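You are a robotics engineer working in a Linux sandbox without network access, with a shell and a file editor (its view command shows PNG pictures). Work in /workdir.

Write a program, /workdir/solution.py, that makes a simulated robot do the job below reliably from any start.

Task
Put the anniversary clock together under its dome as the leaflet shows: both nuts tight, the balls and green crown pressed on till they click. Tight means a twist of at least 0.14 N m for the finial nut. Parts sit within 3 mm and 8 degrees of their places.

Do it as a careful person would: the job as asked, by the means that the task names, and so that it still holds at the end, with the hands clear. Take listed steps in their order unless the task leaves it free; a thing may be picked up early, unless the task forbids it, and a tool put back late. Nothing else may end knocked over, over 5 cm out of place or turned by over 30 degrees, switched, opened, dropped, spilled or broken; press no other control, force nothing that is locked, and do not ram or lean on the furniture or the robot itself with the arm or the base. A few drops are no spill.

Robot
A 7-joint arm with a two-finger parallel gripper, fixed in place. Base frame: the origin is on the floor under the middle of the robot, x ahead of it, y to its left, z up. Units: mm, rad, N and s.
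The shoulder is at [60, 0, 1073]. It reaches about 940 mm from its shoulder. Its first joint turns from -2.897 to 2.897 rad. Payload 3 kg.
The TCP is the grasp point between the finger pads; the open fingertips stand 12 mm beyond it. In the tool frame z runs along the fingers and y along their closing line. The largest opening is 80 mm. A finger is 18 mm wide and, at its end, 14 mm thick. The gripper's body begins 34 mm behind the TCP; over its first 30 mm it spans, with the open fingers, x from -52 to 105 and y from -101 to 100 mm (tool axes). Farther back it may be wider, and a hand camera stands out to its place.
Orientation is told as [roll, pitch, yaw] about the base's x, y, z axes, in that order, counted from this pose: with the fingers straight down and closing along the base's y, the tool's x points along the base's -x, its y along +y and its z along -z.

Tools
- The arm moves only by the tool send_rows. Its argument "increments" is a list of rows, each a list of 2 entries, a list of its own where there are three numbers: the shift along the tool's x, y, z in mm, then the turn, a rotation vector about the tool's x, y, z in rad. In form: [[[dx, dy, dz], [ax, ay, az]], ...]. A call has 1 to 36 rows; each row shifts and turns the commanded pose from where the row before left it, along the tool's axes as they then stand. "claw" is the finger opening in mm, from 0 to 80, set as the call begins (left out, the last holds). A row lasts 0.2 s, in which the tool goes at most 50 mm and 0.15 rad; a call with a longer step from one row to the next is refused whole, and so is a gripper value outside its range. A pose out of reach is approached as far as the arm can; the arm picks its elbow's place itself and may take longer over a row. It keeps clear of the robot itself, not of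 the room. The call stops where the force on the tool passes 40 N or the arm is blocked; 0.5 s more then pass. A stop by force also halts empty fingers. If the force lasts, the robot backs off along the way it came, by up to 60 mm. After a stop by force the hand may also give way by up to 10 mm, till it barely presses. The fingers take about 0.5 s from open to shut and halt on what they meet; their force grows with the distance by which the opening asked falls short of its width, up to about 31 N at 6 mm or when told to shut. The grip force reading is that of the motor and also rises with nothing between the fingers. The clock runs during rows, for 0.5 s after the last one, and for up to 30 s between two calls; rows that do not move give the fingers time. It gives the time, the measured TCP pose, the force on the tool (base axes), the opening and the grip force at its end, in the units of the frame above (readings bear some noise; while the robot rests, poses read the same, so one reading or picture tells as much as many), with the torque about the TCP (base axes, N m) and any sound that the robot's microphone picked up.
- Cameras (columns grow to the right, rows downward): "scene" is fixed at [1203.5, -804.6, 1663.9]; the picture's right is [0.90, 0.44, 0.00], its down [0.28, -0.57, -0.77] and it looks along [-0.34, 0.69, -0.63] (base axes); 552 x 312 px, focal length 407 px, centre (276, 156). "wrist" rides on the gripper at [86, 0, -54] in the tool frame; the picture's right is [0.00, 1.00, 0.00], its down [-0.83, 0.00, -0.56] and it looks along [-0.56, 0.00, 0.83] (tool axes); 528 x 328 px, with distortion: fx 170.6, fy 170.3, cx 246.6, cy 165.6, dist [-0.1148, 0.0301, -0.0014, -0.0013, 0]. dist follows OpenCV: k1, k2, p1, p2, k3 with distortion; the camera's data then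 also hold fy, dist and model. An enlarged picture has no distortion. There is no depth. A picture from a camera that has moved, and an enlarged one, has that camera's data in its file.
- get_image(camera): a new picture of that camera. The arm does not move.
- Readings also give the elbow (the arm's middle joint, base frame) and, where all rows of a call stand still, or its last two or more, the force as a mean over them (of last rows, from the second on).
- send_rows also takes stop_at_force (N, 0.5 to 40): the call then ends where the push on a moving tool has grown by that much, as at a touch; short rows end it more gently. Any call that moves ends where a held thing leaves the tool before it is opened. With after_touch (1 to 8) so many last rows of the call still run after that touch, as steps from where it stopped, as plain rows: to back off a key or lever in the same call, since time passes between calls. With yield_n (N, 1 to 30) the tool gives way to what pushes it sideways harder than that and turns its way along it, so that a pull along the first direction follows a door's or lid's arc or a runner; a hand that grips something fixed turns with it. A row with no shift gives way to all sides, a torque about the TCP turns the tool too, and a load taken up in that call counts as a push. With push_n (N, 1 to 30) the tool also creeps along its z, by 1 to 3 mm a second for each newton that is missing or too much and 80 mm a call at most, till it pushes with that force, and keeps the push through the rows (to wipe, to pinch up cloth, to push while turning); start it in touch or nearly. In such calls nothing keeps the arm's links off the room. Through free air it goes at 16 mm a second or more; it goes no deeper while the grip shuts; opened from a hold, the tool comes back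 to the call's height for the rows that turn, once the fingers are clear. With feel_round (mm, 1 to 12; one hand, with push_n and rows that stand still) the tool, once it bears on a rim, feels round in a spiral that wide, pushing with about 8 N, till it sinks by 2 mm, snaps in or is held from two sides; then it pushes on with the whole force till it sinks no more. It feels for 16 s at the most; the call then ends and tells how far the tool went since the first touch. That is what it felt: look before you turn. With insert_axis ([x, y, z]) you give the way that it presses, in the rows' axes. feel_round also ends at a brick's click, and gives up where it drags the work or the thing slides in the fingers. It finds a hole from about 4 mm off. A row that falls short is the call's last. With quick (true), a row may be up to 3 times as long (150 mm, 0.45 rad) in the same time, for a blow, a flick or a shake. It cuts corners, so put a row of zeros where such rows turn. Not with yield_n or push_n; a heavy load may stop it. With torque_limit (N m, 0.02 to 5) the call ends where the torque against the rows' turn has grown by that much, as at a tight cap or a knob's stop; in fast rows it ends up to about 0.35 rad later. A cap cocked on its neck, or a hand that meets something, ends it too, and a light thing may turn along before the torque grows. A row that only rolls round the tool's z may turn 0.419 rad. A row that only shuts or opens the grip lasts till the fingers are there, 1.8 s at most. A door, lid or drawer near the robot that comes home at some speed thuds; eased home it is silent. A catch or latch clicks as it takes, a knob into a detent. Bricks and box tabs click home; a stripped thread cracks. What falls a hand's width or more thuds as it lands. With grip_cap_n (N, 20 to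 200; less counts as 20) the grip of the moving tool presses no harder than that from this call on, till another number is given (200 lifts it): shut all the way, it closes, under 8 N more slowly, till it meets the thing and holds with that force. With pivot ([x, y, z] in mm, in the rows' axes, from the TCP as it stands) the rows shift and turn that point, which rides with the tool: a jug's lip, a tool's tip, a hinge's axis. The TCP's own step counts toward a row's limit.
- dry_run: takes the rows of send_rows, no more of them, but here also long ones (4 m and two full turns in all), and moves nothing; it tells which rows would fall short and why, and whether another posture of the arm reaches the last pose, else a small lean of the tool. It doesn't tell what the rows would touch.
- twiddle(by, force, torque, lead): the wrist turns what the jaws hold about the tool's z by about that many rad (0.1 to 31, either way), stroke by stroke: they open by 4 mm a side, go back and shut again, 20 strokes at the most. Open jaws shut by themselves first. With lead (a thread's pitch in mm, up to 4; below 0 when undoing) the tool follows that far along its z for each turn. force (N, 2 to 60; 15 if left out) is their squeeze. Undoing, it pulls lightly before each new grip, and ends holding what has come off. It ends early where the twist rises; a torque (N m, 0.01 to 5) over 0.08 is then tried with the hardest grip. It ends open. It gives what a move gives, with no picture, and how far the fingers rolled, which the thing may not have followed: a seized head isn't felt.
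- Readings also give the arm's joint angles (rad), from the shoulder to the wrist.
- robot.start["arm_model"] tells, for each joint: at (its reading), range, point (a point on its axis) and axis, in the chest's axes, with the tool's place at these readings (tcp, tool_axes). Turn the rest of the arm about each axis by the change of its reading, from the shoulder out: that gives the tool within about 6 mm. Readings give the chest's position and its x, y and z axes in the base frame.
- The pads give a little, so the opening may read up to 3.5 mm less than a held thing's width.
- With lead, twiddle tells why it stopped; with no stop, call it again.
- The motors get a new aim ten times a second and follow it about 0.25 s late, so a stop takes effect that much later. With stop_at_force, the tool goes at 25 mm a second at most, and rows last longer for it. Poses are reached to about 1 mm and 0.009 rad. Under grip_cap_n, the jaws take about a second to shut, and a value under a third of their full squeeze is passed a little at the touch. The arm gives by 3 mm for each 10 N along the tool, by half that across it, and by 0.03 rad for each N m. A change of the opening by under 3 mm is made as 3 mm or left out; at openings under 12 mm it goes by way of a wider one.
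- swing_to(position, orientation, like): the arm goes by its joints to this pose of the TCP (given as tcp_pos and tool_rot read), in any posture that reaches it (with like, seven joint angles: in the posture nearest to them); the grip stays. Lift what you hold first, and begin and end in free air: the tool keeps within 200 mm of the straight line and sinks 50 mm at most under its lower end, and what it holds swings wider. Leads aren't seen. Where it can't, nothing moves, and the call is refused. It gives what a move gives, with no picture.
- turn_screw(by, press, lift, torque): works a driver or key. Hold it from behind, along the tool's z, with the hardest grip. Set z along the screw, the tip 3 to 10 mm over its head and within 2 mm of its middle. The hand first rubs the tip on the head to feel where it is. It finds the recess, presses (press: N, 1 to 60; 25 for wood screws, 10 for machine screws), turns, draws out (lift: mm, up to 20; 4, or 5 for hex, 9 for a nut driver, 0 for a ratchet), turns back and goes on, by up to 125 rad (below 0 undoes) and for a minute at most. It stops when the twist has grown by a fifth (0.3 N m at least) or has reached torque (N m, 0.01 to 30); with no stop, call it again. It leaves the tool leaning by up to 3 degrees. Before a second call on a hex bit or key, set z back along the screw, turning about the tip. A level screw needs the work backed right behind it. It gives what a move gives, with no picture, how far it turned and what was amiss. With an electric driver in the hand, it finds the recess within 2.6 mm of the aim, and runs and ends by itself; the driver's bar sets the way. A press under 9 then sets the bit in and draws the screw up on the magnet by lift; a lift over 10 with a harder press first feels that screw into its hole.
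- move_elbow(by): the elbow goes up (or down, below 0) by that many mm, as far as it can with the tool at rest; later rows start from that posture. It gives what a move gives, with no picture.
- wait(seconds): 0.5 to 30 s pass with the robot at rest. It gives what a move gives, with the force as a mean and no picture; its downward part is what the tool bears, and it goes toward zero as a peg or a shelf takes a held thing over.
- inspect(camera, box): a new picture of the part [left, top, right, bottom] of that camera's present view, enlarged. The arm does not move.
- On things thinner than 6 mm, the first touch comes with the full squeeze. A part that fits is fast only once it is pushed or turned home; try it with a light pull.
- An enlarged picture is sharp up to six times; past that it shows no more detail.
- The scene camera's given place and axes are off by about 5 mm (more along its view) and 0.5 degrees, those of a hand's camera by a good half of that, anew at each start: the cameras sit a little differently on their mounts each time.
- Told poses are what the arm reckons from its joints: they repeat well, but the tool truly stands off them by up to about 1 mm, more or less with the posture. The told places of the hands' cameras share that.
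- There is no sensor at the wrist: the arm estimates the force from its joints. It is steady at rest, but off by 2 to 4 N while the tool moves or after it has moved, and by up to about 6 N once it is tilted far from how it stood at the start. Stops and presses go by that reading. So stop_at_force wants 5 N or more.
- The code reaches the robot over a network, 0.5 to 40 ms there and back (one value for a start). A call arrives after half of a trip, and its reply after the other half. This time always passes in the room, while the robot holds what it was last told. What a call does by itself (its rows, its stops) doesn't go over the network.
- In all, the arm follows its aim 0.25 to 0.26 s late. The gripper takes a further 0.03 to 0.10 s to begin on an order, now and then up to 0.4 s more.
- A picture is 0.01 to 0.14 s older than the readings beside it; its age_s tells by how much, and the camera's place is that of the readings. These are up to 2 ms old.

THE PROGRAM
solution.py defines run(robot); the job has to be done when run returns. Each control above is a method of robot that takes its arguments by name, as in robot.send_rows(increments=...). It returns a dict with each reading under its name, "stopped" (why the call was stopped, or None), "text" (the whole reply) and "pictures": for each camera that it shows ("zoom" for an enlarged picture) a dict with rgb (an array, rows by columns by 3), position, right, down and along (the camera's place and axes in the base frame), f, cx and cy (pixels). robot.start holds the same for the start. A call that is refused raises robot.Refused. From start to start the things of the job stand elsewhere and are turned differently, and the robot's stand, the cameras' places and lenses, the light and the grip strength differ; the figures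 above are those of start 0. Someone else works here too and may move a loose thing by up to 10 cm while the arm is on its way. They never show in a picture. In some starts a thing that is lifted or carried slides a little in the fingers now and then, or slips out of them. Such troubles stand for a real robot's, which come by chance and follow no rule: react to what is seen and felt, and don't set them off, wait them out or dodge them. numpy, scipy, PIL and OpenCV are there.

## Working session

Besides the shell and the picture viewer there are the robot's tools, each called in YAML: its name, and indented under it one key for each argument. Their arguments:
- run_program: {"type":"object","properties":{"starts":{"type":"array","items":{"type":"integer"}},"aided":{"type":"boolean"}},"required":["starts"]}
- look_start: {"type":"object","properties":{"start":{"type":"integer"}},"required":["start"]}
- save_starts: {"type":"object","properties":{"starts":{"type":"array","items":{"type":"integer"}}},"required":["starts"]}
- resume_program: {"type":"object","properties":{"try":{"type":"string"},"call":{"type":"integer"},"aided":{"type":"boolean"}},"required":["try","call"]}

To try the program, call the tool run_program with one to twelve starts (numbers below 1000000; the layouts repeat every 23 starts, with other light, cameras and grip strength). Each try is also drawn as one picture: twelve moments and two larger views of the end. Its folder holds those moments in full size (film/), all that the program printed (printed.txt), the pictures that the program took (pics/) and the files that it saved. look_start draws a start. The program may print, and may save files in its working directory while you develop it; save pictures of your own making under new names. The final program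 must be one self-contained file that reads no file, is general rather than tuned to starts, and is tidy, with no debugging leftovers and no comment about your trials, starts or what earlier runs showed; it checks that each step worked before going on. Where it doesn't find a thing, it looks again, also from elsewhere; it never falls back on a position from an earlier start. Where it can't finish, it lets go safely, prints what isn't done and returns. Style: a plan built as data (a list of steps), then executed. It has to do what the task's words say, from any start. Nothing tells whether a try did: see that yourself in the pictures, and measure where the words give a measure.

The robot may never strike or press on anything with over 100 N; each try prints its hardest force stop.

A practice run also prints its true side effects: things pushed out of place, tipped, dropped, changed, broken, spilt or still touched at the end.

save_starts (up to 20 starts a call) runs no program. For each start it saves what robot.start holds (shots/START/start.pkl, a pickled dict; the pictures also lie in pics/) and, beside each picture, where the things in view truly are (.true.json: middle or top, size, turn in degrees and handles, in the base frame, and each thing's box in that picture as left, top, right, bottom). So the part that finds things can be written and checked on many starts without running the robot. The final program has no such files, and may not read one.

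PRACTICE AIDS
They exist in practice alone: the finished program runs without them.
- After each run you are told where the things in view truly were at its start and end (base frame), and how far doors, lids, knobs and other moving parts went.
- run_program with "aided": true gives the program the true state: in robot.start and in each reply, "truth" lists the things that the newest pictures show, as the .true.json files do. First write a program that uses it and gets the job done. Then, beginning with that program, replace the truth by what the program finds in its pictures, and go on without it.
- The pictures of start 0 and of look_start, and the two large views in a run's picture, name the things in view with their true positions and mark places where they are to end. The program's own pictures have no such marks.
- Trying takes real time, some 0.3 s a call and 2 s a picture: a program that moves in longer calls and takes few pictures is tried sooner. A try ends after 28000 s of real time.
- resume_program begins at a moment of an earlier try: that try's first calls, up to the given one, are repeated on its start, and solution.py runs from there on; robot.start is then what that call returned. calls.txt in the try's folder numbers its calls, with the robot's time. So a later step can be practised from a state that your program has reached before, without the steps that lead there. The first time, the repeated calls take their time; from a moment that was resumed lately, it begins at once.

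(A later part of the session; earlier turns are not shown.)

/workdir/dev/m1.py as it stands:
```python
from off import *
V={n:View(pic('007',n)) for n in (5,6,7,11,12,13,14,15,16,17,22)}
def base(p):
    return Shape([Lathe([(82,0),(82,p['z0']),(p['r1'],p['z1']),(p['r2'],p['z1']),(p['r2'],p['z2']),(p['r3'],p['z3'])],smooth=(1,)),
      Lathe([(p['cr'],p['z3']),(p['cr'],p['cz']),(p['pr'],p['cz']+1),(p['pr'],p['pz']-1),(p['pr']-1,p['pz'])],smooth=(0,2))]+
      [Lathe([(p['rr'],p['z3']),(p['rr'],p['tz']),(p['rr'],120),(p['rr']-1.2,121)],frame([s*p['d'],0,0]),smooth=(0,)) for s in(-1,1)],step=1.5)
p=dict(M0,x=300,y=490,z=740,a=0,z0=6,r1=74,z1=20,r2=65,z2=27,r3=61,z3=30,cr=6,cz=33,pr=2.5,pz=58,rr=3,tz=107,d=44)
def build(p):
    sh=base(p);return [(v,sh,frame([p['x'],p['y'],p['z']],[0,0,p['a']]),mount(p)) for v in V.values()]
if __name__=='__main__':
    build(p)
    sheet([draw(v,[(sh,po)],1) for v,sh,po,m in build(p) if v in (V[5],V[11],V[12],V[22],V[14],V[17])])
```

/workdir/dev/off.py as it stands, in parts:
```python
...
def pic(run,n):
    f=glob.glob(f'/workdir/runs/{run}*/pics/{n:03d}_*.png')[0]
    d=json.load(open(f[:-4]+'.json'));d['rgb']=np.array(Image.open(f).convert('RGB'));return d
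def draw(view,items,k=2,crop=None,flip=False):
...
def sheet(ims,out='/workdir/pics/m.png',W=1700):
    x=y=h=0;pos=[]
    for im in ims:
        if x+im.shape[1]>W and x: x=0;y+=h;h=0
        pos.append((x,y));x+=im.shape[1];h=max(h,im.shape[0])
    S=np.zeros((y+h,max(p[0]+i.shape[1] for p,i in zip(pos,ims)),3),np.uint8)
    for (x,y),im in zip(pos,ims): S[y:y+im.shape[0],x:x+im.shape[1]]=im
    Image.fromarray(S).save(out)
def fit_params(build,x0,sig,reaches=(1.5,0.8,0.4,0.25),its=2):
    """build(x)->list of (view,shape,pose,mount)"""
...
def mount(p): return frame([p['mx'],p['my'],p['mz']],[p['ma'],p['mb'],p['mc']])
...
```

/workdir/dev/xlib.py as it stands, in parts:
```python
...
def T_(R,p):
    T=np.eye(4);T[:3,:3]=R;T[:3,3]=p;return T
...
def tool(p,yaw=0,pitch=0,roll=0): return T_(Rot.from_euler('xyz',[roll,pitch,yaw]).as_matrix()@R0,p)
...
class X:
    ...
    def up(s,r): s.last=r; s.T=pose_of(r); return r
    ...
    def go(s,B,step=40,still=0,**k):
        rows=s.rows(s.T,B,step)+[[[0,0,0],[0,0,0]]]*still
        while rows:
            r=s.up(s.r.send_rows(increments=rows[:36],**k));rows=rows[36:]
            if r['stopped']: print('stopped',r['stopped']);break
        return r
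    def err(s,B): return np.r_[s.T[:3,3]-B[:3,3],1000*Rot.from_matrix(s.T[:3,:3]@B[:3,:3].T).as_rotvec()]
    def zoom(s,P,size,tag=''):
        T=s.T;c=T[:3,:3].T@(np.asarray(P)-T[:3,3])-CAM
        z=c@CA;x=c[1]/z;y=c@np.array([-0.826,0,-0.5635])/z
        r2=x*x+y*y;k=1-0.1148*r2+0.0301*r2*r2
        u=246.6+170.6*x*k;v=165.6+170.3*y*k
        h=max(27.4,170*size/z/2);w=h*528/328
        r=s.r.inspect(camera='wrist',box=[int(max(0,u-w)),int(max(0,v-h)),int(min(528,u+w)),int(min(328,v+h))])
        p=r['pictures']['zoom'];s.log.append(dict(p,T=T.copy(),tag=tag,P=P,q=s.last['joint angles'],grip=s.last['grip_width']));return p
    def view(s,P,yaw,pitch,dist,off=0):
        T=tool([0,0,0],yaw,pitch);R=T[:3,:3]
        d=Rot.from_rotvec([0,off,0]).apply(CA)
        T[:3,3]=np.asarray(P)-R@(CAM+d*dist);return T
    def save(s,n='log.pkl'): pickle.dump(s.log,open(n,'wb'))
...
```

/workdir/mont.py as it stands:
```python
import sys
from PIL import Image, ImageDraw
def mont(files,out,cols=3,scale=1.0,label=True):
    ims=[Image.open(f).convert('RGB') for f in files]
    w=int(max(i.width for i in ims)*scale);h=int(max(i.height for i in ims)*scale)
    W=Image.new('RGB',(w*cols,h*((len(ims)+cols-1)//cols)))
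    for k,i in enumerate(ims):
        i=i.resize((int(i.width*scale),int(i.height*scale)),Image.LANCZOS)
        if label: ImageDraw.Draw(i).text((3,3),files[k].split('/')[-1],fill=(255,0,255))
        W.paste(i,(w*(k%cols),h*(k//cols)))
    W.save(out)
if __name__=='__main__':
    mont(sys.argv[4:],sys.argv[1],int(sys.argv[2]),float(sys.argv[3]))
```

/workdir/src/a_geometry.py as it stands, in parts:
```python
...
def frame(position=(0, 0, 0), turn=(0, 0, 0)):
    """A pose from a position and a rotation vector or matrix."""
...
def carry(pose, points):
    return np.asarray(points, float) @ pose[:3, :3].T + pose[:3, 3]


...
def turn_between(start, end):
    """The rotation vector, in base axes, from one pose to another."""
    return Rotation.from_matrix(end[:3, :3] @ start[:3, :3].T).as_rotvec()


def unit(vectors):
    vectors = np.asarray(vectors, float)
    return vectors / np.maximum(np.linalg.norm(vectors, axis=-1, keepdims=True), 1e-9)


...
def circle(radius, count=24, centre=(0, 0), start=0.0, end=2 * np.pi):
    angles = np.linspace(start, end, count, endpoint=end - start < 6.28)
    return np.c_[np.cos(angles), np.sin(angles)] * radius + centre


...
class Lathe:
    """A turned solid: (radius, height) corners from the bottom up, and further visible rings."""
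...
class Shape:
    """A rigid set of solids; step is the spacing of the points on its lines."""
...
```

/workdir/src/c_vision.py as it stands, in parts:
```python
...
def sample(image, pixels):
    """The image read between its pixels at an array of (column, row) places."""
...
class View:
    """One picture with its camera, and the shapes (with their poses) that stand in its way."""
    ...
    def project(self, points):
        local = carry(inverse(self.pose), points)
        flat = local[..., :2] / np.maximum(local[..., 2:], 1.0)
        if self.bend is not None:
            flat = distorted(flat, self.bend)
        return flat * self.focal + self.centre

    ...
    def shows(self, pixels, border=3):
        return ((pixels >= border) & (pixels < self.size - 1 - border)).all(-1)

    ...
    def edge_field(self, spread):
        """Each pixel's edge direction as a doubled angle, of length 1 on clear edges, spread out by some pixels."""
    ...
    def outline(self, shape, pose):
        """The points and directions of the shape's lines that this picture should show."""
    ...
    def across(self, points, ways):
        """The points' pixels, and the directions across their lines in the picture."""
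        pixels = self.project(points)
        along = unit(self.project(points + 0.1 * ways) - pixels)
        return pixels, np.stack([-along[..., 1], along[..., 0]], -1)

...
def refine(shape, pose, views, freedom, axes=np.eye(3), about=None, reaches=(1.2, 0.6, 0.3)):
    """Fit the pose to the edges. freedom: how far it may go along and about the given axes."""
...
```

View /workdir/pics/m.png

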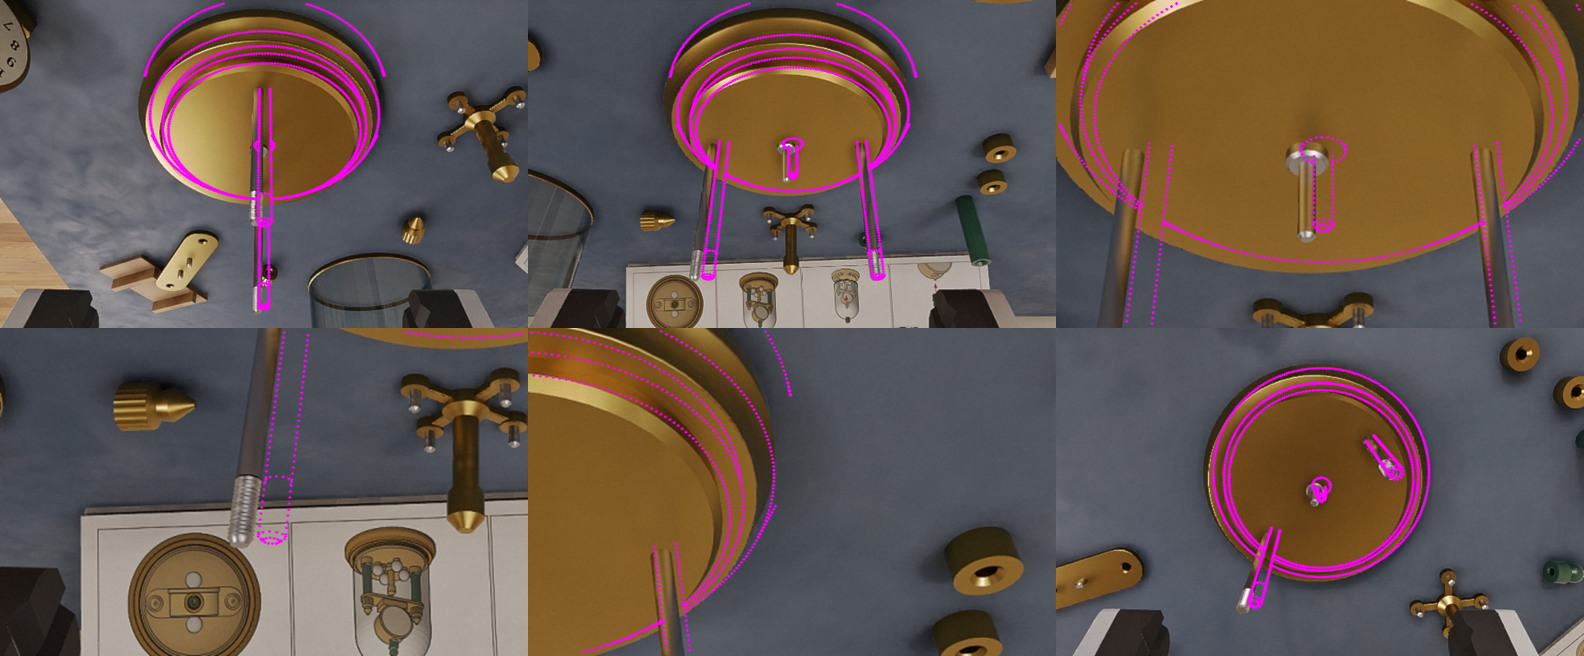

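```bash
cd /workdir/dev && cat >> off.py <<'E'
def hough(views,pose,rr,zz,k=4):
    out=np.zeros((len(zz),len(rr)));ring=circle(1,90)
    for v in views:
        F=v.edge_field(0.7)
        for i,z in enumerate(zz):
            P=np.concatenate([ring[None]*rr[:,None,None],np.full((len(rr),90,1),z)],2).reshape(-1,3)
            Wd=np.tile(np.c_[-ring[:,1],ring[:,0],np.zeros(90)],(len(rr),1))
            px,n=v.across(carry(pose,P),Wd@pose[:3,:3].T)
            s=(sample(F,px)*np.c_[n[:,0]**2-n[:,1]**2,2*n[:,0]*n[:,1]]).sum(1)*v.shows(px)
            out[i]+=np.maximum(s,0).reshape(len(rr),90).mean(1)
    return out
def side(view,pose,rmax,z0,z1,k=12,grid=5):
    """picture resampled on the plane through the lathe axis that faces the eye"""
    ax=pose[:3,2];e=unit(np.cross(ax,view.eye-pose[:3,3]))
    r,z=np.meshgrid(np.arange(-rmax,rmax,1/k),np.arange(z1,z0,-1/k))
    im=sample(view.rgb,view.project(pose[:3,3]+r[...,None]*e+z[...,None]*ax)).copy()
    im=(255*(im/255.)**.7).astype(np.uint8)
    for g in np.arange(-200,300,grid):
        if -rmax<=g<rmax: im[::4,int(round((g+rmax)*k))]=(0,255,255)
        if z0<g<=z1: im[int(round((z1-g)*k)),::4]=(0,255,255);cv2.putText(im,str(g),(0,int((z1-g)*k)),0,.35,(255,255,0))
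    return im
E
cat > m2.py <<'E'
from m1 import *
def rods(p):
    b=base(p);return Shape(b.solids[1:],step=1.0)
def build2(p):
    sh=rods(p);return [(v,sh,frame([p['x'],p['y'],p['z']],[0,0,p['a']]),mount(p)) for v in V.values()]
p.update(mx=3.8,my=-2,d=45,rr=3)
S=dict(MS,x=1,y=1,z=0.3,a=.02,z0=0,r1=0,z1=0,r2=0,z2=0,r3=0,z3=0)
p=fit_params(build2,p,S,(2,1,.5,.3))
pose=frame([p['x'],p['y'],p['z']],[0,0,p['a']])
rr=np.arange(55,86,.25);zz=np.arange(-3,38,.25)
H=hough([V[k] for k in (5,11,22,12,16,17)],pose,rr,zz)
from scipy.ndimage import maximum_filter
for i,j in zip(*np.where((H==maximum_filter(H,7))&(H>0.55*H.max()))): print(rr[j],zz[i],H[i,j].round(2))
Hi=cv2.applyColorMap((255*H/H.max()).astype(np.uint8)[::-1],cv2.COLORMAP_JET)[...,::-1]
pickle.dump(p,open('p007.pkl','wb'))
sheet([cv2.resize(Hi,None,fx=2,fy=2)]+[draw(v,[(sh,po)],1) for v,sh,po,m in build2(p) if v in (V[12],V[14])])
E
python3 m2.py
```

```text
rms 0.1682783241038844 mx=3.731(0.2) my=-2.181(0.2) mz=1.19(0.9) ma=-0.0009293(0.0009) mb=-0.002502(0.0006) mc=0.009753(0.0007) x=300.8(0.05) y=489.3(0.06) z=739.7(0.3) a=-0.006187(0.0009) cr=5.724(0.04) cz=35.49(0.3) pr=2.225(0.03) pz=59.94(0.2) rr=2.707(0.01) tz=105.6(0.1) d=45.9(0.2)
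79.25 11.0 2.71
79.25 12.0 2.71
81.75 16.5 2.3
76.5 20.25 2.84
72.5 24.25 3.97
63.5 24.5 2.31
67.0 29.0 2.92
63.25 30.25 3.62
60.0 32.75 3.54
```

View /workdir/pics/m.png

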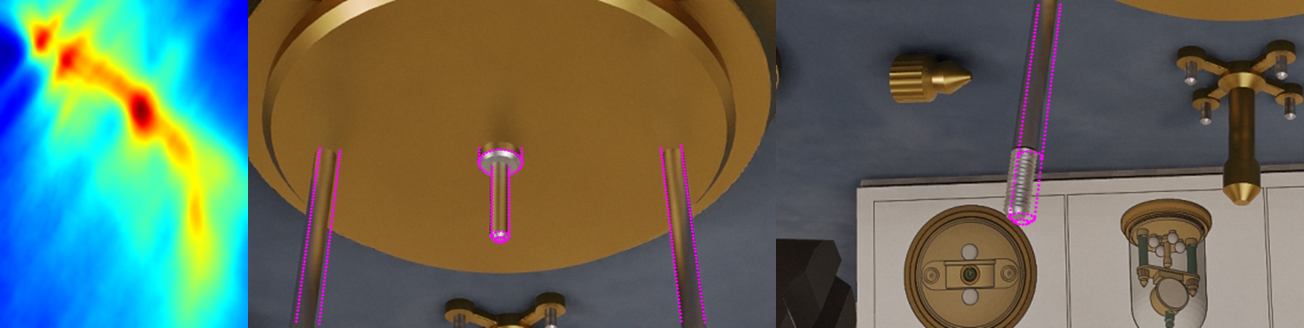

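```bash
cd /workdir/dev && cat > e3.py <<'E'
def run(robot):
    x=X(robot)
    P=[300,490,790]
    for yaw,pitch in ((-1.6,0),(-0.9,-0.3),(-0.3,0.2),(0.4,-0.3),(1.0,0.0),(1.7,-0.3),(2.4,0.2)):
        T=tool([0,0,0],yaw,pitch);T[:3,3]=np.array([300,490,905])+T[:3,0]*np.array([1,1,0])*(15-170*pitch)
        x.go(T,still=2);print(x.err(T))
        x.zoom(P,200,'base')
        x.zoom([300,490,785],40,'pin')
        for s in (-1,1): x.zoom([300+s*46,490,850],30,'tip')
    x.go(tool([300,490,930],1.0))
    for g in (80,50,20,0):
        x.up(robot.send_rows(increments=[[[0,0,0],[0,0,0]]]*3,claw=g))
        x.zoom(x.T[:3,3],35+g*.55,'fingers')
    x.up(robot.send_rows(increments=[[[0,0,0],[0,0,0]]]*3,claw=30))
    s=robot.start['pictures']['scene']
    # hand seen from the side: tool y (then x) along the scene camera's line of sight
    p=np.array([520,330,1080.]);d=p-s['position'];d/=np.linalg.norm(d)
    x.go(tool(p,0.3))
    for k in range(2):
        h=np.cross([0,0,1],d);h/=np.linalg.norm(h)
        R=np.array([h,d,np.cross(h,d)]).T if k==0 else np.array([-d,h,np.cross(-d,h)]).T
        if R[2,2]>0: R=R@np.diag([-1,1,-1])
        x.go(T_(R,p),still=2);print(x.err(T_(R,p)),x.last['joint angles'])
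        for back,hh in ((70,85),(20,35)):
            c=x.T[:3,3]-back*x.T[:3,2]-s['position'];u=s['cx']+s['f']*(c@s['right'])/(c@s['along']);v=s['cy']+s['f']*(c@s['down'])/(c@s['along'])
            r=robot.inspect(camera='scene',box=[int(u-hh),max(0,int(v-hh)),int(u+hh),int(v+hh)])
            x.log.append(dict(r['pictures']['zoom'],T=x.T.copy(),tag='hand'))
    x.go(tool([420,420,1020],0.8));x.zoom([555,614,960],70,'knob');x.zoom([555,614,860],280,'dome')
    x.go(tool([420,420,1020],0.8,-0.7));x.zoom([555,614,960],70,'knob');x.zoom([555,614,860],280,'dome')
    x.go(tool([300,450,1100],1.57,-0.4));x.zoom([300,800,860],450,'leaflet')
    x.go(tool([100,450,1100],1.0,-0.2));x.zoom([300,800,860],450,'leaflet');x.zoom([33,391,750],150,'board')
    x.save()
E
cat xlib.py e3.py > ../solution.py
```

```text
(no output)
```

run_program:
  starts: [1]
  aided: true

```text
start 1: the program crashed; ended at 42 s after 63 calls; force stops 0; side effects: none; picture: runs/008_start1/film.png
truly, at the start (base frame, mm): clock base middle [300.0, 490.0, 801.0], turned 0.0 degrees; pendulum middle [298.0, 643.0, 769.0], turned 52.0 degrees; pillar foot middle [128.0, 571.0, 746.0], turned -110.0 degrees; clock pillar middle [273.0, 285.0, 771.0], turned 61.0 degrees; pillar foot middle [141.0, 525.0, 746.0], turned 33.0 degrees; clock pillar middle [138.0, 609.0, 771.0], turned 91.0 degrees; clock platform middle [499.0, 412.0, 751.0], turned 152.0 degrees; clock movement middle [213.0, 340.0, 781.0], turned -156.0 degrees; glass dome middle [555.0, 614.0, 860.0], turned 78.0 degrees; pendulum ball middle [-9.0, 636.0, 749.0], turned -115.0 degrees; pendulum ball middle [94.0, 396.0, 760.0], turned 114.0 degrees; pendulum ball middle [124.0, 300.0, 749.0], turned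 -108.0 degrees; pendulum ball middle [39.0, 509.0, 749.0], turned -28.0 degrees; finial nut middle [423.0, 630.0, 749.0], turned -176.0 degrees; finial nut middle [526.0, 496.0, 749.0], turned -15.0 degrees; clock crown middle [211.0, 684.0, 748.0], turned 128.0 degrees
truly, at the end (base frame, mm): clock base middle [300.0, 490.0, 801.0], turned 0.0 degrees; pendulum middle [298.0, 643.0, 769.0], turned 52.0 degrees; pillar foot middle [128.0, 571.0, 746.0], turned -110.0 degrees; clock pillar middle [273.0, 285.0, 771.0], turned 61.0 degrees; pillar foot middle [141.0, 525.0, 746.0], turned 33.0 degrees; clock pillar middle [138.0, 609.0, 771.0], turned 91.0 degrees; clock platform middle [499.0, 412.0, 751.0], turned 152.0 degrees; clock movement middle [213.0, 340.0, 781.0], turned -156.0 degrees; glass dome middle [555.0, 614.0, 860.0], turned 78.0 degrees; pendulum ball middle [-9.0, 636.0, 749.0], turned -115.0 degrees; pendulum ball middle [94.0, 396.0, 760.0], turned 114.0 degrees; pendulum ball middle [124.0, 300.0, 749.0], turned -108.0 degrees; pendulum ball middle [39.0, 509.0, 749.0], turned -28.0 degrees; finial nut middle [423.0, 630.0, 749.0], turned -176.0 degrees; finial nut middle [526.0, 496.0, 749.0], turned -15.0 degrees; clock crown middle [211.0, 684.0, 748.0], turned 128.0 degrees
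[-0.34  0.41 -0.3   0.    0.    1.  ]
[ 0.49 -0.29 -0.4  -3.35  1.    0.11]
[-0.09  0.3   0.8   5.32 -2.7  -3.19]
[-0.63 -0.55 -0.3  -1.76 -0.75  2.41]
[ 0.7  -0.48 -0.5  -0.6   2.76 -0.  ]
[-0.42 -0.37  0.3   0.62 -4.74 -1.48]
[ 0.53  0.82 -0.2  -4.29  2.57 -1.  ]
[-0.2   0.4  -0.1   2.93 -5.47  3.83] [2.525, 0.342, -1.873, 2.304, -0.234, 0.571, -0.49]
[ 0.1  -0.1  -0.8  -1.17  2.55  0.94] [2.588, 0.271, -1.93, 2.292, -0.351, 0.6, -1.981]
Traceback (most recent call last):
  File "solution.py", line 72, in run
    x.go(tool([100,450,1100],1.0,-0.2));x.zoom([300,800,860],450,'leaflet');x.zoom([33,391,750],150,'board')
                                                                            ~~~~~~^^^^^^^^^^^^^^^^^^^^^^^^^^
  File "solution.py", line 34, in zoom
    r=s.r.inspect(camera='wrist',box=[int(max(0,u-w)),int(max(0,v-h)),int(min(528,u+w)),int(min(328,v+h))])
Refused: 9427685 is not a number from 0 to 528
```

```bash
cd /workdir; ls runs/008_start1/pics/*.png | xargs -n1 basename | tr '\n' ' '; F=($(ls runs/008_start1/pics/*zoom.png)); python3 mont.py pics/m.png 3 1 ${F[@]:28:15}
```

```text
000_scene.png 000_wrist.png 002_zoom.png 003_zoom.png 004_zoom.png 005_zoom.png 008_zoom.png 009_zoom.png 010_zoom.png 011_zoom.png 013_zoom.png 014_zoom.png 015_zoom.png 016_zoom.png 018_zoom.png 019_zoom.png 020_zoom.png 021_zoom.png 024_zoom.png 025_zoom.png 026_zoom.png 027_zoom.png 029_zoom.png 030_zoom.png 031_zoom.png 032_zoom.png 034_zoom.png 035_zoom.png 036_zoom.png 037_zoom.png 041_zoom.png 043_zoom.png 045_zoom.png 048_zoom.png 053_zoom.png 054_zoom.png 056_zoom.png 057_zoom.png 060_zoom.png 061_zoom.png 063_zoom.png 064_zoom.png 066_zoom.png 068_zoom.png 
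```

View /workdir/pics/m.png

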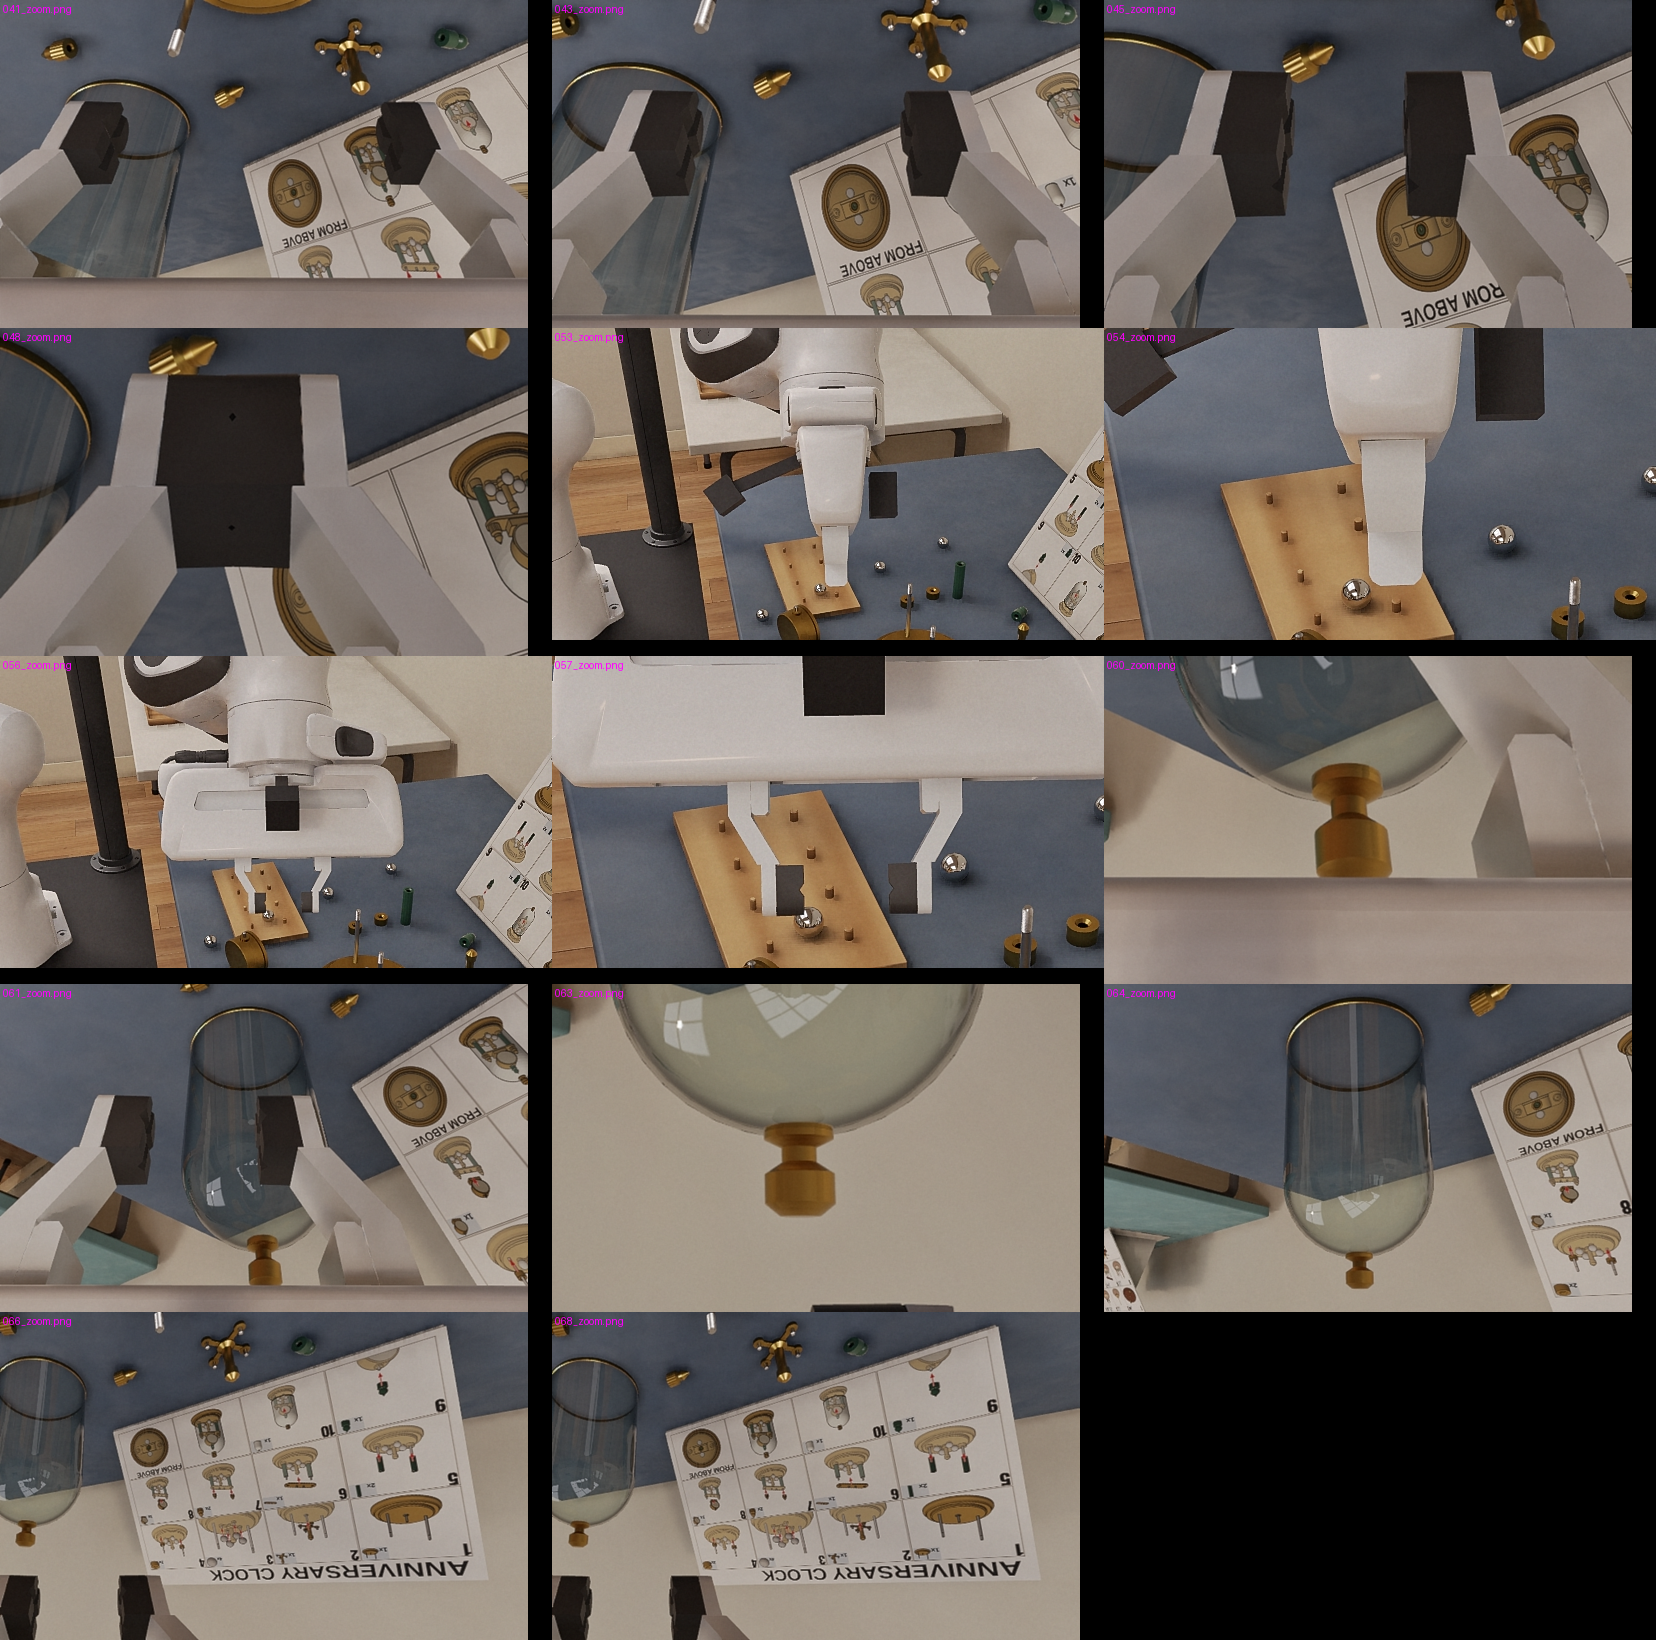

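```bash
cd /workdir/dev && cat > m3.py <<'E'
from off import *
s=pic('008',0) if False else json.load(open('/workdir/runs/008_start1/pics/000_scene.json'))
p=np.array([520,330,1080.]);d=unit(p-s['position']);h=unit(np.cross(Z,d));ims=[]
def grid(v,T,e,off,rmin,rmax,z0,z1,k):
    r,z=np.meshgrid(np.arange(rmin,rmax,1/k),np.arange(z0,z1,1/k))
    im=sample(v.rgb,v.project(carry(T,r[...,None]*e+z[...,None]*Z+off))).copy()
    for g in range(-300,300,10):
        if rmin<=g<rmax: im[::4,int((g-rmin)*k)]=(0,255,255);(g%20==0) and cv2.putText(im,str(g),(int((g-rmin)*k),10),0,.35,(255,0,0))
        if z0<=g<z1: im[int((g-z0)*k),::4]=(0,255,255);cv2.putText(im,str(g),(0,int((g-z0)*k)),0,.35,(255,0,0))
    return im
for k,(a,b) in enumerate(((53,54),(56,57))):
    R=np.array([h,d,np.cross(h,d)]).T if k==0 else np.array([-d,h,np.cross(-d,h)]).T
    if R[2,2]>0: R=R@np.diag([-1,1,-1])
    T=frame(p,R);e=(X,Y)[k]
    ims.append(grid(View(pic('008',a)),T,e,0,-110,120,-200,25,3.6))
    if k==1: ims.append(grid(View(pic('008',b)),T,e,0,-60,60,-45,20,7))
sheet(ims)
E
python3 m3.py; tail -12 ../runs/008_start1/calls.txt; cat ../runs/008_start1/pics/06[68]*json
```

```text
51 34.8 s inspect
52 34.8 s inspect
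53 38.5 s send_rows
54 38.5 s inspect
55 38.5 s inspect
56 40.2 s send_rows
57 40.2 s inspect
58 40.2 s inspect
59 41.4 s send_rows
60 41.4 s inspect
61 42.1 s send_rows
62 42.1 s inspect
{"position": [327.9, 340.3, 1046.0], "right": [-0.8871, 0.4607, -0.0253], "down": [0.1508, 0.3415, 0.9278], "along": [0.436, 0.8193, -0.3724], "f": 286.2, "cx": 88.4, "cy": 178.3, "age_s": 0.029}{"position": [328.0, 340.1, 1046.3], "right": [-0.8863, 0.4622, -0.0256], "down": [0.1512, 0.3414, 0.9277], "along": [0.4375, 0.8184, -0.3725], "f": 285.4, "cx": 88.1, "cy": 179.1, "age_s": 0.042}
```

View /workdir/pics/m.png

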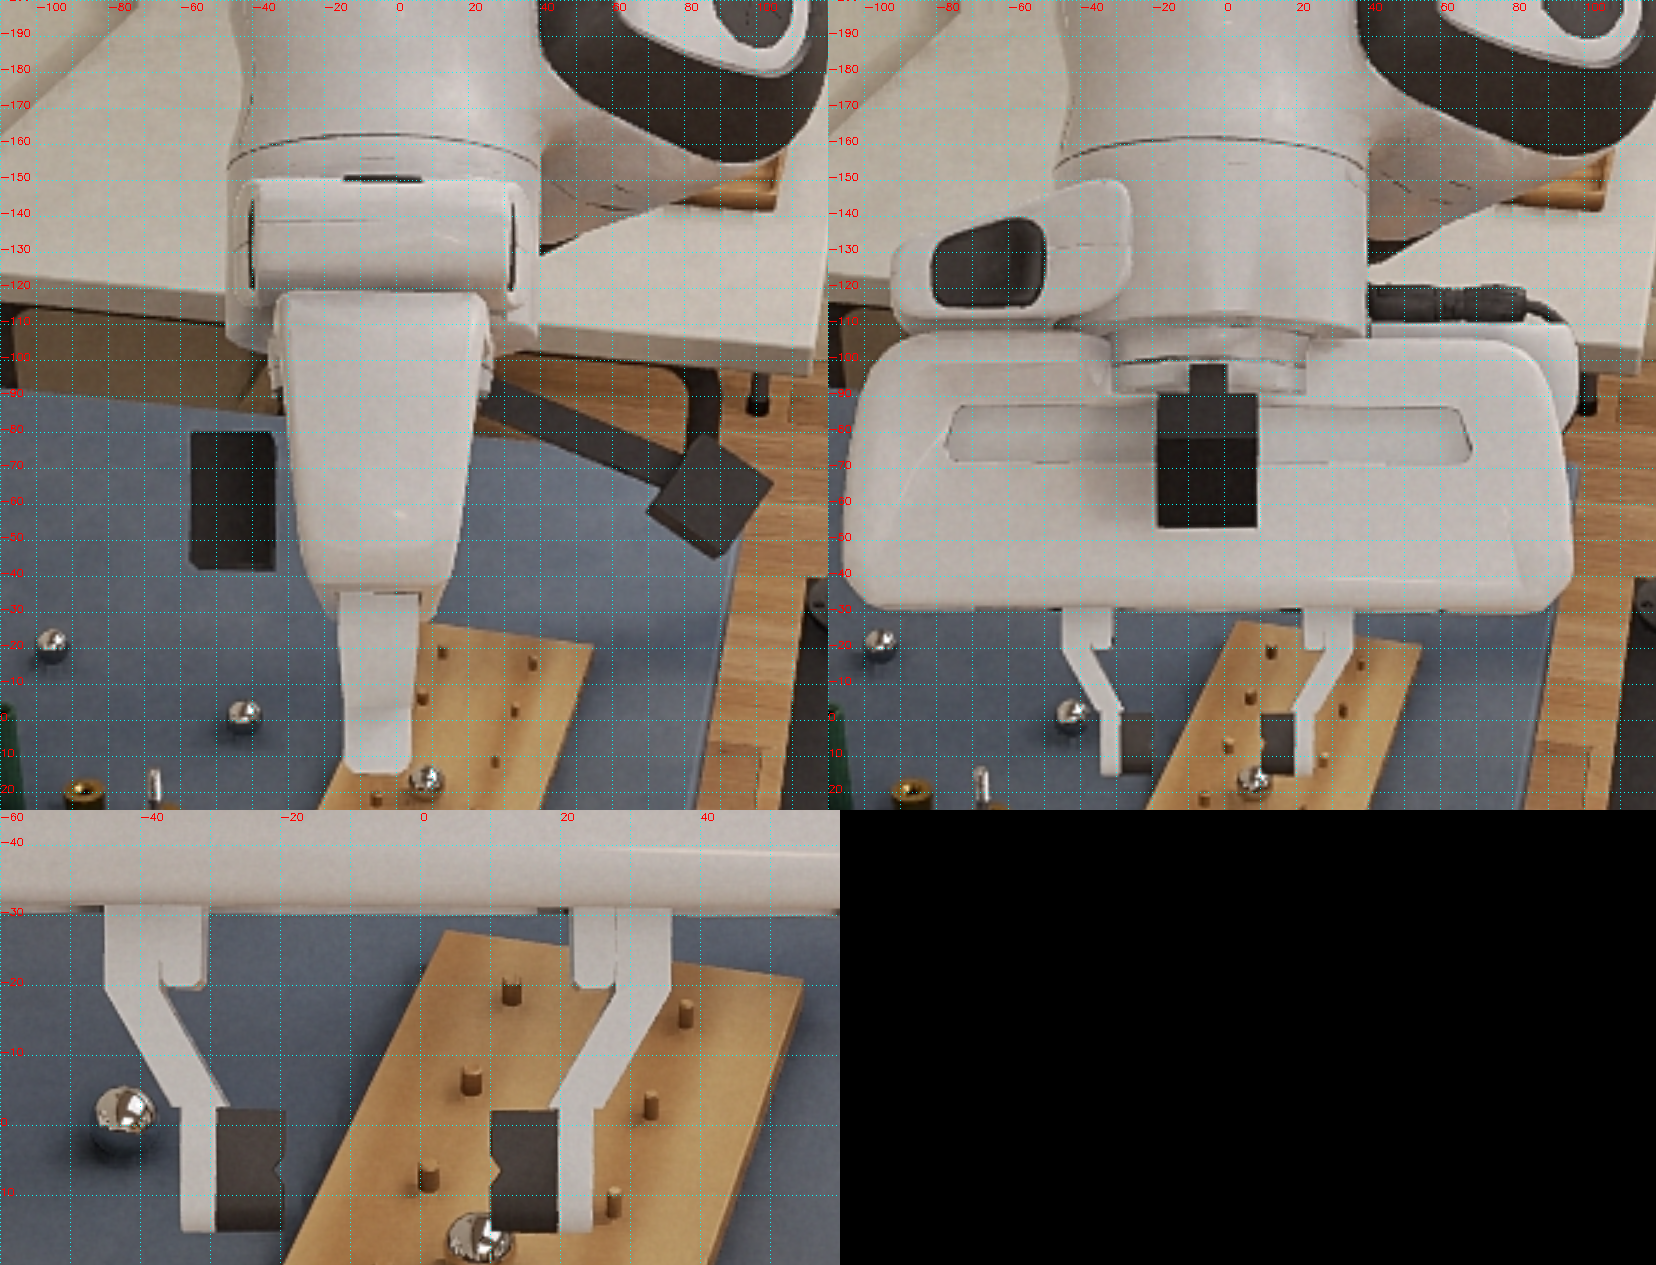

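```bash
cd /workdir/dev && cat > m4.py <<'E'
from off import *
ids=[2,3,4,5,8,9,10,11,13,14,15,16,18,19,20,21,24,25,26,27,29,30,31,32,34,35,36,37]
V={n:View(pic('008',n)) for n in ids}
def base(p):
    return Shape([Lathe([(p['r0'],0),(p['r0'],p['z0']),(p['r1'],p['z1']),(p['r2'],p['z1']),(p['r2'],p['z2']),(p['r3'],p['z3'])],smooth=(0,1,3))],step=4),Shape([
      Lathe([(p['cr'],p['z3']),(p['cr'],p['cz']),(p['pr'],p['cz']+1),(p['pr'],p['pz']-1),(p['pr']-1,p['pz'])],smooth=(0,2,3))]+
      [Lathe([(p['rr'],p['z3']),(p['rr'],p['tz']),(p['rr'],119.5),(p['rr']-1.2,p['top'])],frame([s*p['d'],0,0]),smooth=(0,2)) for s in(-1,1)],step=1.5)
p=pickle.load(open('p007.pkl','rb'));p.update(r0=79.5,z0=11,r1=72.5,z1=24.2,r2=63.2,z2=30,r3=60,z3=32.7,rr=3,d=46,top=121,mc=0.003,a=0,mx=3.7)
def build(p):
    a,b=base(p);T=frame([p['x'],p['y'],p['z']],[0,0,p['a']])
    return [(v,sh,T,mount(p)) for v in V.values() for sh in (a,b) if len(v.outline(sh,T)[0])>8] if not hasattr(build,'keep') else [(v,(a,b)[k],T,mount(p)) for v,k in build.keep]
a,b=base(p);T=frame([p['x'],p['y'],p['z']])
build.keep=[(v,k) for v in V.values() for k in(0,1) if len(v.outline((a,b)[k],T)[0])>25]
if __name__=='__main__':
    S=dict(MS,x=1,y=1,z=0.3,a=.02,r0=0,z0=0)
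    p=fit_params(build,p,S,(1.5,.8,.4,.3))
    pickle.dump(p,open('p008.pkl','wb'))
    T=frame([p['x'],p['y'],p['z']],[0,0,p['a']]);a,b=base(p)
    sheet([draw(V[n],[(a,T),(b,T)],1) for n in (8,9,10,18,20,21,24,25,26)])
E
time python3 m4.py
```

```text
rms 0.15538939717722067 mx=4.115(0.06) my=-2.516(0.06) mz=0.2099(0.2) ma=0.004612(0.0003) mb=-0.00296(0.0003) mc=0.0003312(0.0003) x=300.5(0.006) y=489.9(0.008) z=738.3(0.1) a=-0.002462(0.0004) r1=73.14(0.06) z1=22.48(0.1) r2=63.21(0.05) z2=28.82(0.1) r3=60.48(0.05) z3=31.86(0.1) cr=5.899(0.02) cz=34.68(0.2) pr=2.294(0.02) pz=59.36(0.1) rr=2.859(0.007) tz=104.8(0.1) d=46.89(0.04) top=120.2(0.1)
real	0m10.725s
user	0m10.746s
sys	0m0.120s
```

View /workdir/pics/m.png

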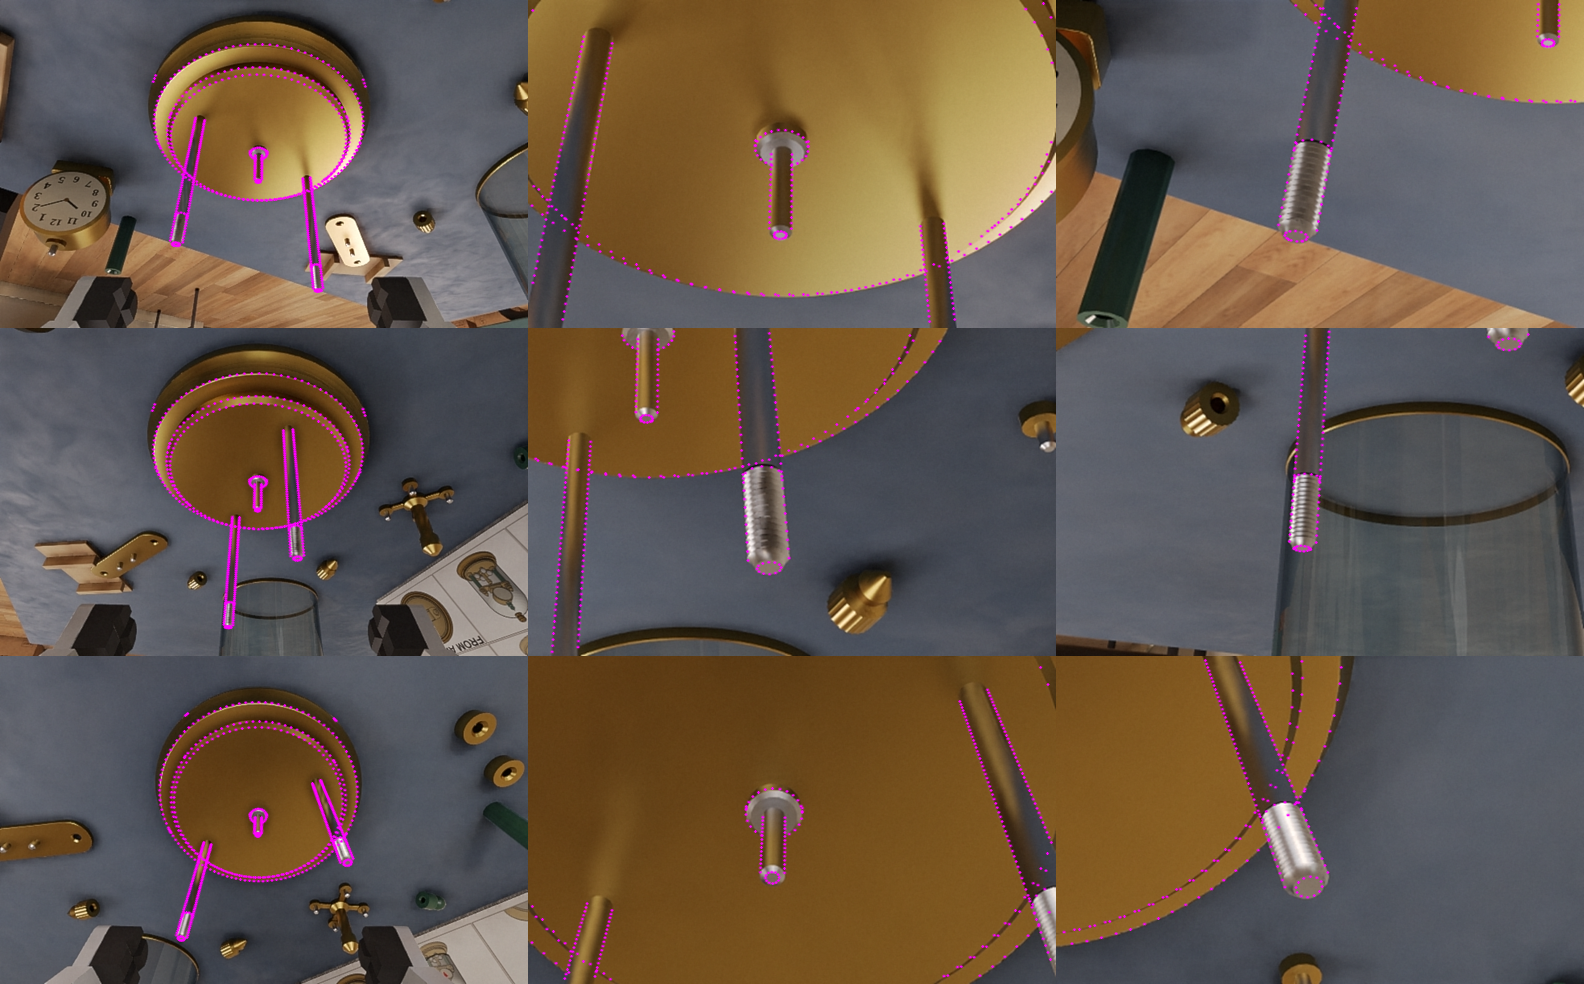

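```bash
cd /workdir/dev && cat > m5.py <<'E'
from m4 import *
p=pickle.load(open('p008.pkl','rb'))
for k in ('z1','z2','z3','cz','pz','tz','top'): p[k]+=p['z']-740
p['z']=740;p['fs']=1.0
F0={id(v):v.focal.copy() for v in V.values()}
def build3(p):
    for v in V.values(): v.focal=F0[id(v)]*p['fs']
    return build(p)
S=dict(MS,x=1,y=1,z=0,a=.02,r0=0,z0=0,fs=0,**{'*':5})
p=fit_params(build3,p,S,(.8,.5,.4,.3,.3))
pickle.dump(p,open('p008b.pkl','wb'))
S['fs']=0.02
p=fit_params(build3,p,S,(.8,.5,.4,.3,.3))
p=pickle.load(open('p008b.pkl','rb'));build3(p)
# per-pose residual shifts
a,b=base(p);T=frame([p['x'],p['y'],p['z']],[0,0,p['a']]);sh=Shape(a.solids+b.solids,step=2)
for k in range(7):
    vs=[V[n] for n in ids[4*k:4*k+4]]
    for v in vs: v.pose=v.told@mount(p)
    U=refine(sh,T,vs,[2,2,2,1e-4,1e-4,.02]);print(U[:3,3]-T[:3,3],1000*turn_between(T,U))
E
time python3 m5.py
```

```text
rms 0.153602188771902 mx=4.11(0.06) my=-2.72(0.06) mz=0.862(0.1) ma=0.004297(0.0003) mb=-0.002933(0.0003) mc=0.0003117(0.0003) x=300.5(0.006) y=489.9(0.008) a=-0.002513(0.0004) r1=72.95(0.05) z1=20.68(0.05) r2=63.04(0.04) z2=26.97(0.05) r3=60.33(0.04) z3=30(0.04) cr=5.886(0.02) cz=32.85(0.07) pr=2.286(0.02) pz=57.46(0.07) rr=2.862(0.006) tz=102.7(0.08) d=46.76(0.03) top=118.1(0.08)
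rms 0.15196204861885346 mx=4.105(0.06) my=-2.308(0.08) mz=-0.9053(0.3) ma=0.00583(0.0003) mb=-0.0029(0.0003) mc=0.0002483(0.0003) x=300.5(0.006) y=489.9(0.008) a=-0.002564(0.0004) r1=72.88(0.04) z1=20.62(0.05) r2=62.97(0.03) z2=26.98(0.05) r3=60.25(0.04) z3=30.02(0.04) cr=5.87(0.02) cz=33(0.07) pr=2.278(0.02) pz=57.59(0.08) rr=2.864(0.006) tz=102.9(0.08) d=46.74(0.03) top=118.3(0.08) fs=1.01(0.001)
[ 0.05 -0.02 -0.55] [ 0.02 -0.   -4.93]
[0.06 0.04 0.37] [ 0.   -0.03  1.07]
[-0.04  0.06 -0.09] [ 0.   -0.01 -1.59]
[-0.14 -0.05  0.17] [0.02 0.01 0.13]
[ 0.11  0.1  -0.01] [-0.   -0.01 -1.26]
[ 0.05 -0.34  0.27] [ 0.01 -0.02  5.07]
[ 0.01  0.06 -0.12] [ 0.   -0.01  5.56]
real	0m22.211s
user	0m22.238s
sys	0m0.114s
```

```bash
cd /workdir/dev && cat > m6.py <<'E'
from off import *
P=pickle.load(open('p008b.pkl','rb'));M=mount(P)
v=lambda n,r='007':View(pic(r,n),M)
def lying(c,yaw,tilt,mid): 
    R=frame(turn=[0,0,np.radians(yaw)])@frame(turn=[0,np.radians(tilt),0]);R[:3,3]=np.array(c)-R[:3,2]*mid;return R
ims=[side(v(39),lying([211,684,748],128,97,15.5),12,-3,35),
 side(v(14),lying([423,630,749.5],-176,90,15),12,-3,35),
 side(v(63,'008'),frame([555,614,740]),22,200,245,10),
 side(v(64,'008'),frame([555,614,740]),80,-5,245,1.8,20),
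 side(v(27),frame([298,643,740]),34,-10,65,7),
]
def top(vw,T,hx,hy,k,g=5):
    a,b=np.meshgrid(np.arange(-hx,hx,1/k),np.arange(hy,-hy,-1/k))
    im=sample(vw.rgb,vw.project(carry(T,np.stack([a,b,0*a],-1)))).copy();im=(255*(im/255.)**.7).astype(np.uint8)
    for t in np.arange(-200,200,g):
        if -hx<=t<hx: im[::4,int((t+hx)*k)]=(0,255,255);(t%10==0) and cv2.putText(im,str(t),(int((t+hx)*k),10),0,.35,(255,255,0))
        if -hy<t<=hy: im[int((hy-t)*k),::4]=(0,255,255);(t%10==0) and cv2.putText(im,str(t),(0,int((hy-t)*k)),0,.35,(255,255,0))
    return im
Tm=frame([213,340,740],[0,0,np.radians(-156)])
if __name__=='__main__':
  for n,s in ((52,1),(61,-1)):
    for s in (1,-1):
        T=Tm@frame([0,s*15,42],[np.pi/2,0,0])
        if (v(n).eye-Tm[:3,3])@Tm[:3,1]*s>0: print(n,s);ims.append(top(v(n),T,38,48,5.5))
  ims.append(top(v(57),Tm@frame([0,0,42],[0,0,np.pi/2])@frame(turn=[np.pi/2,0,0]),25,48,5.5))
  ims.append(top(v(32),frame([298,643,745],[0,0,np.radians(52)]),36,36,6))
  sheet(ims)
E
python3 m6.py
```

```text
52 1
61 -1
```

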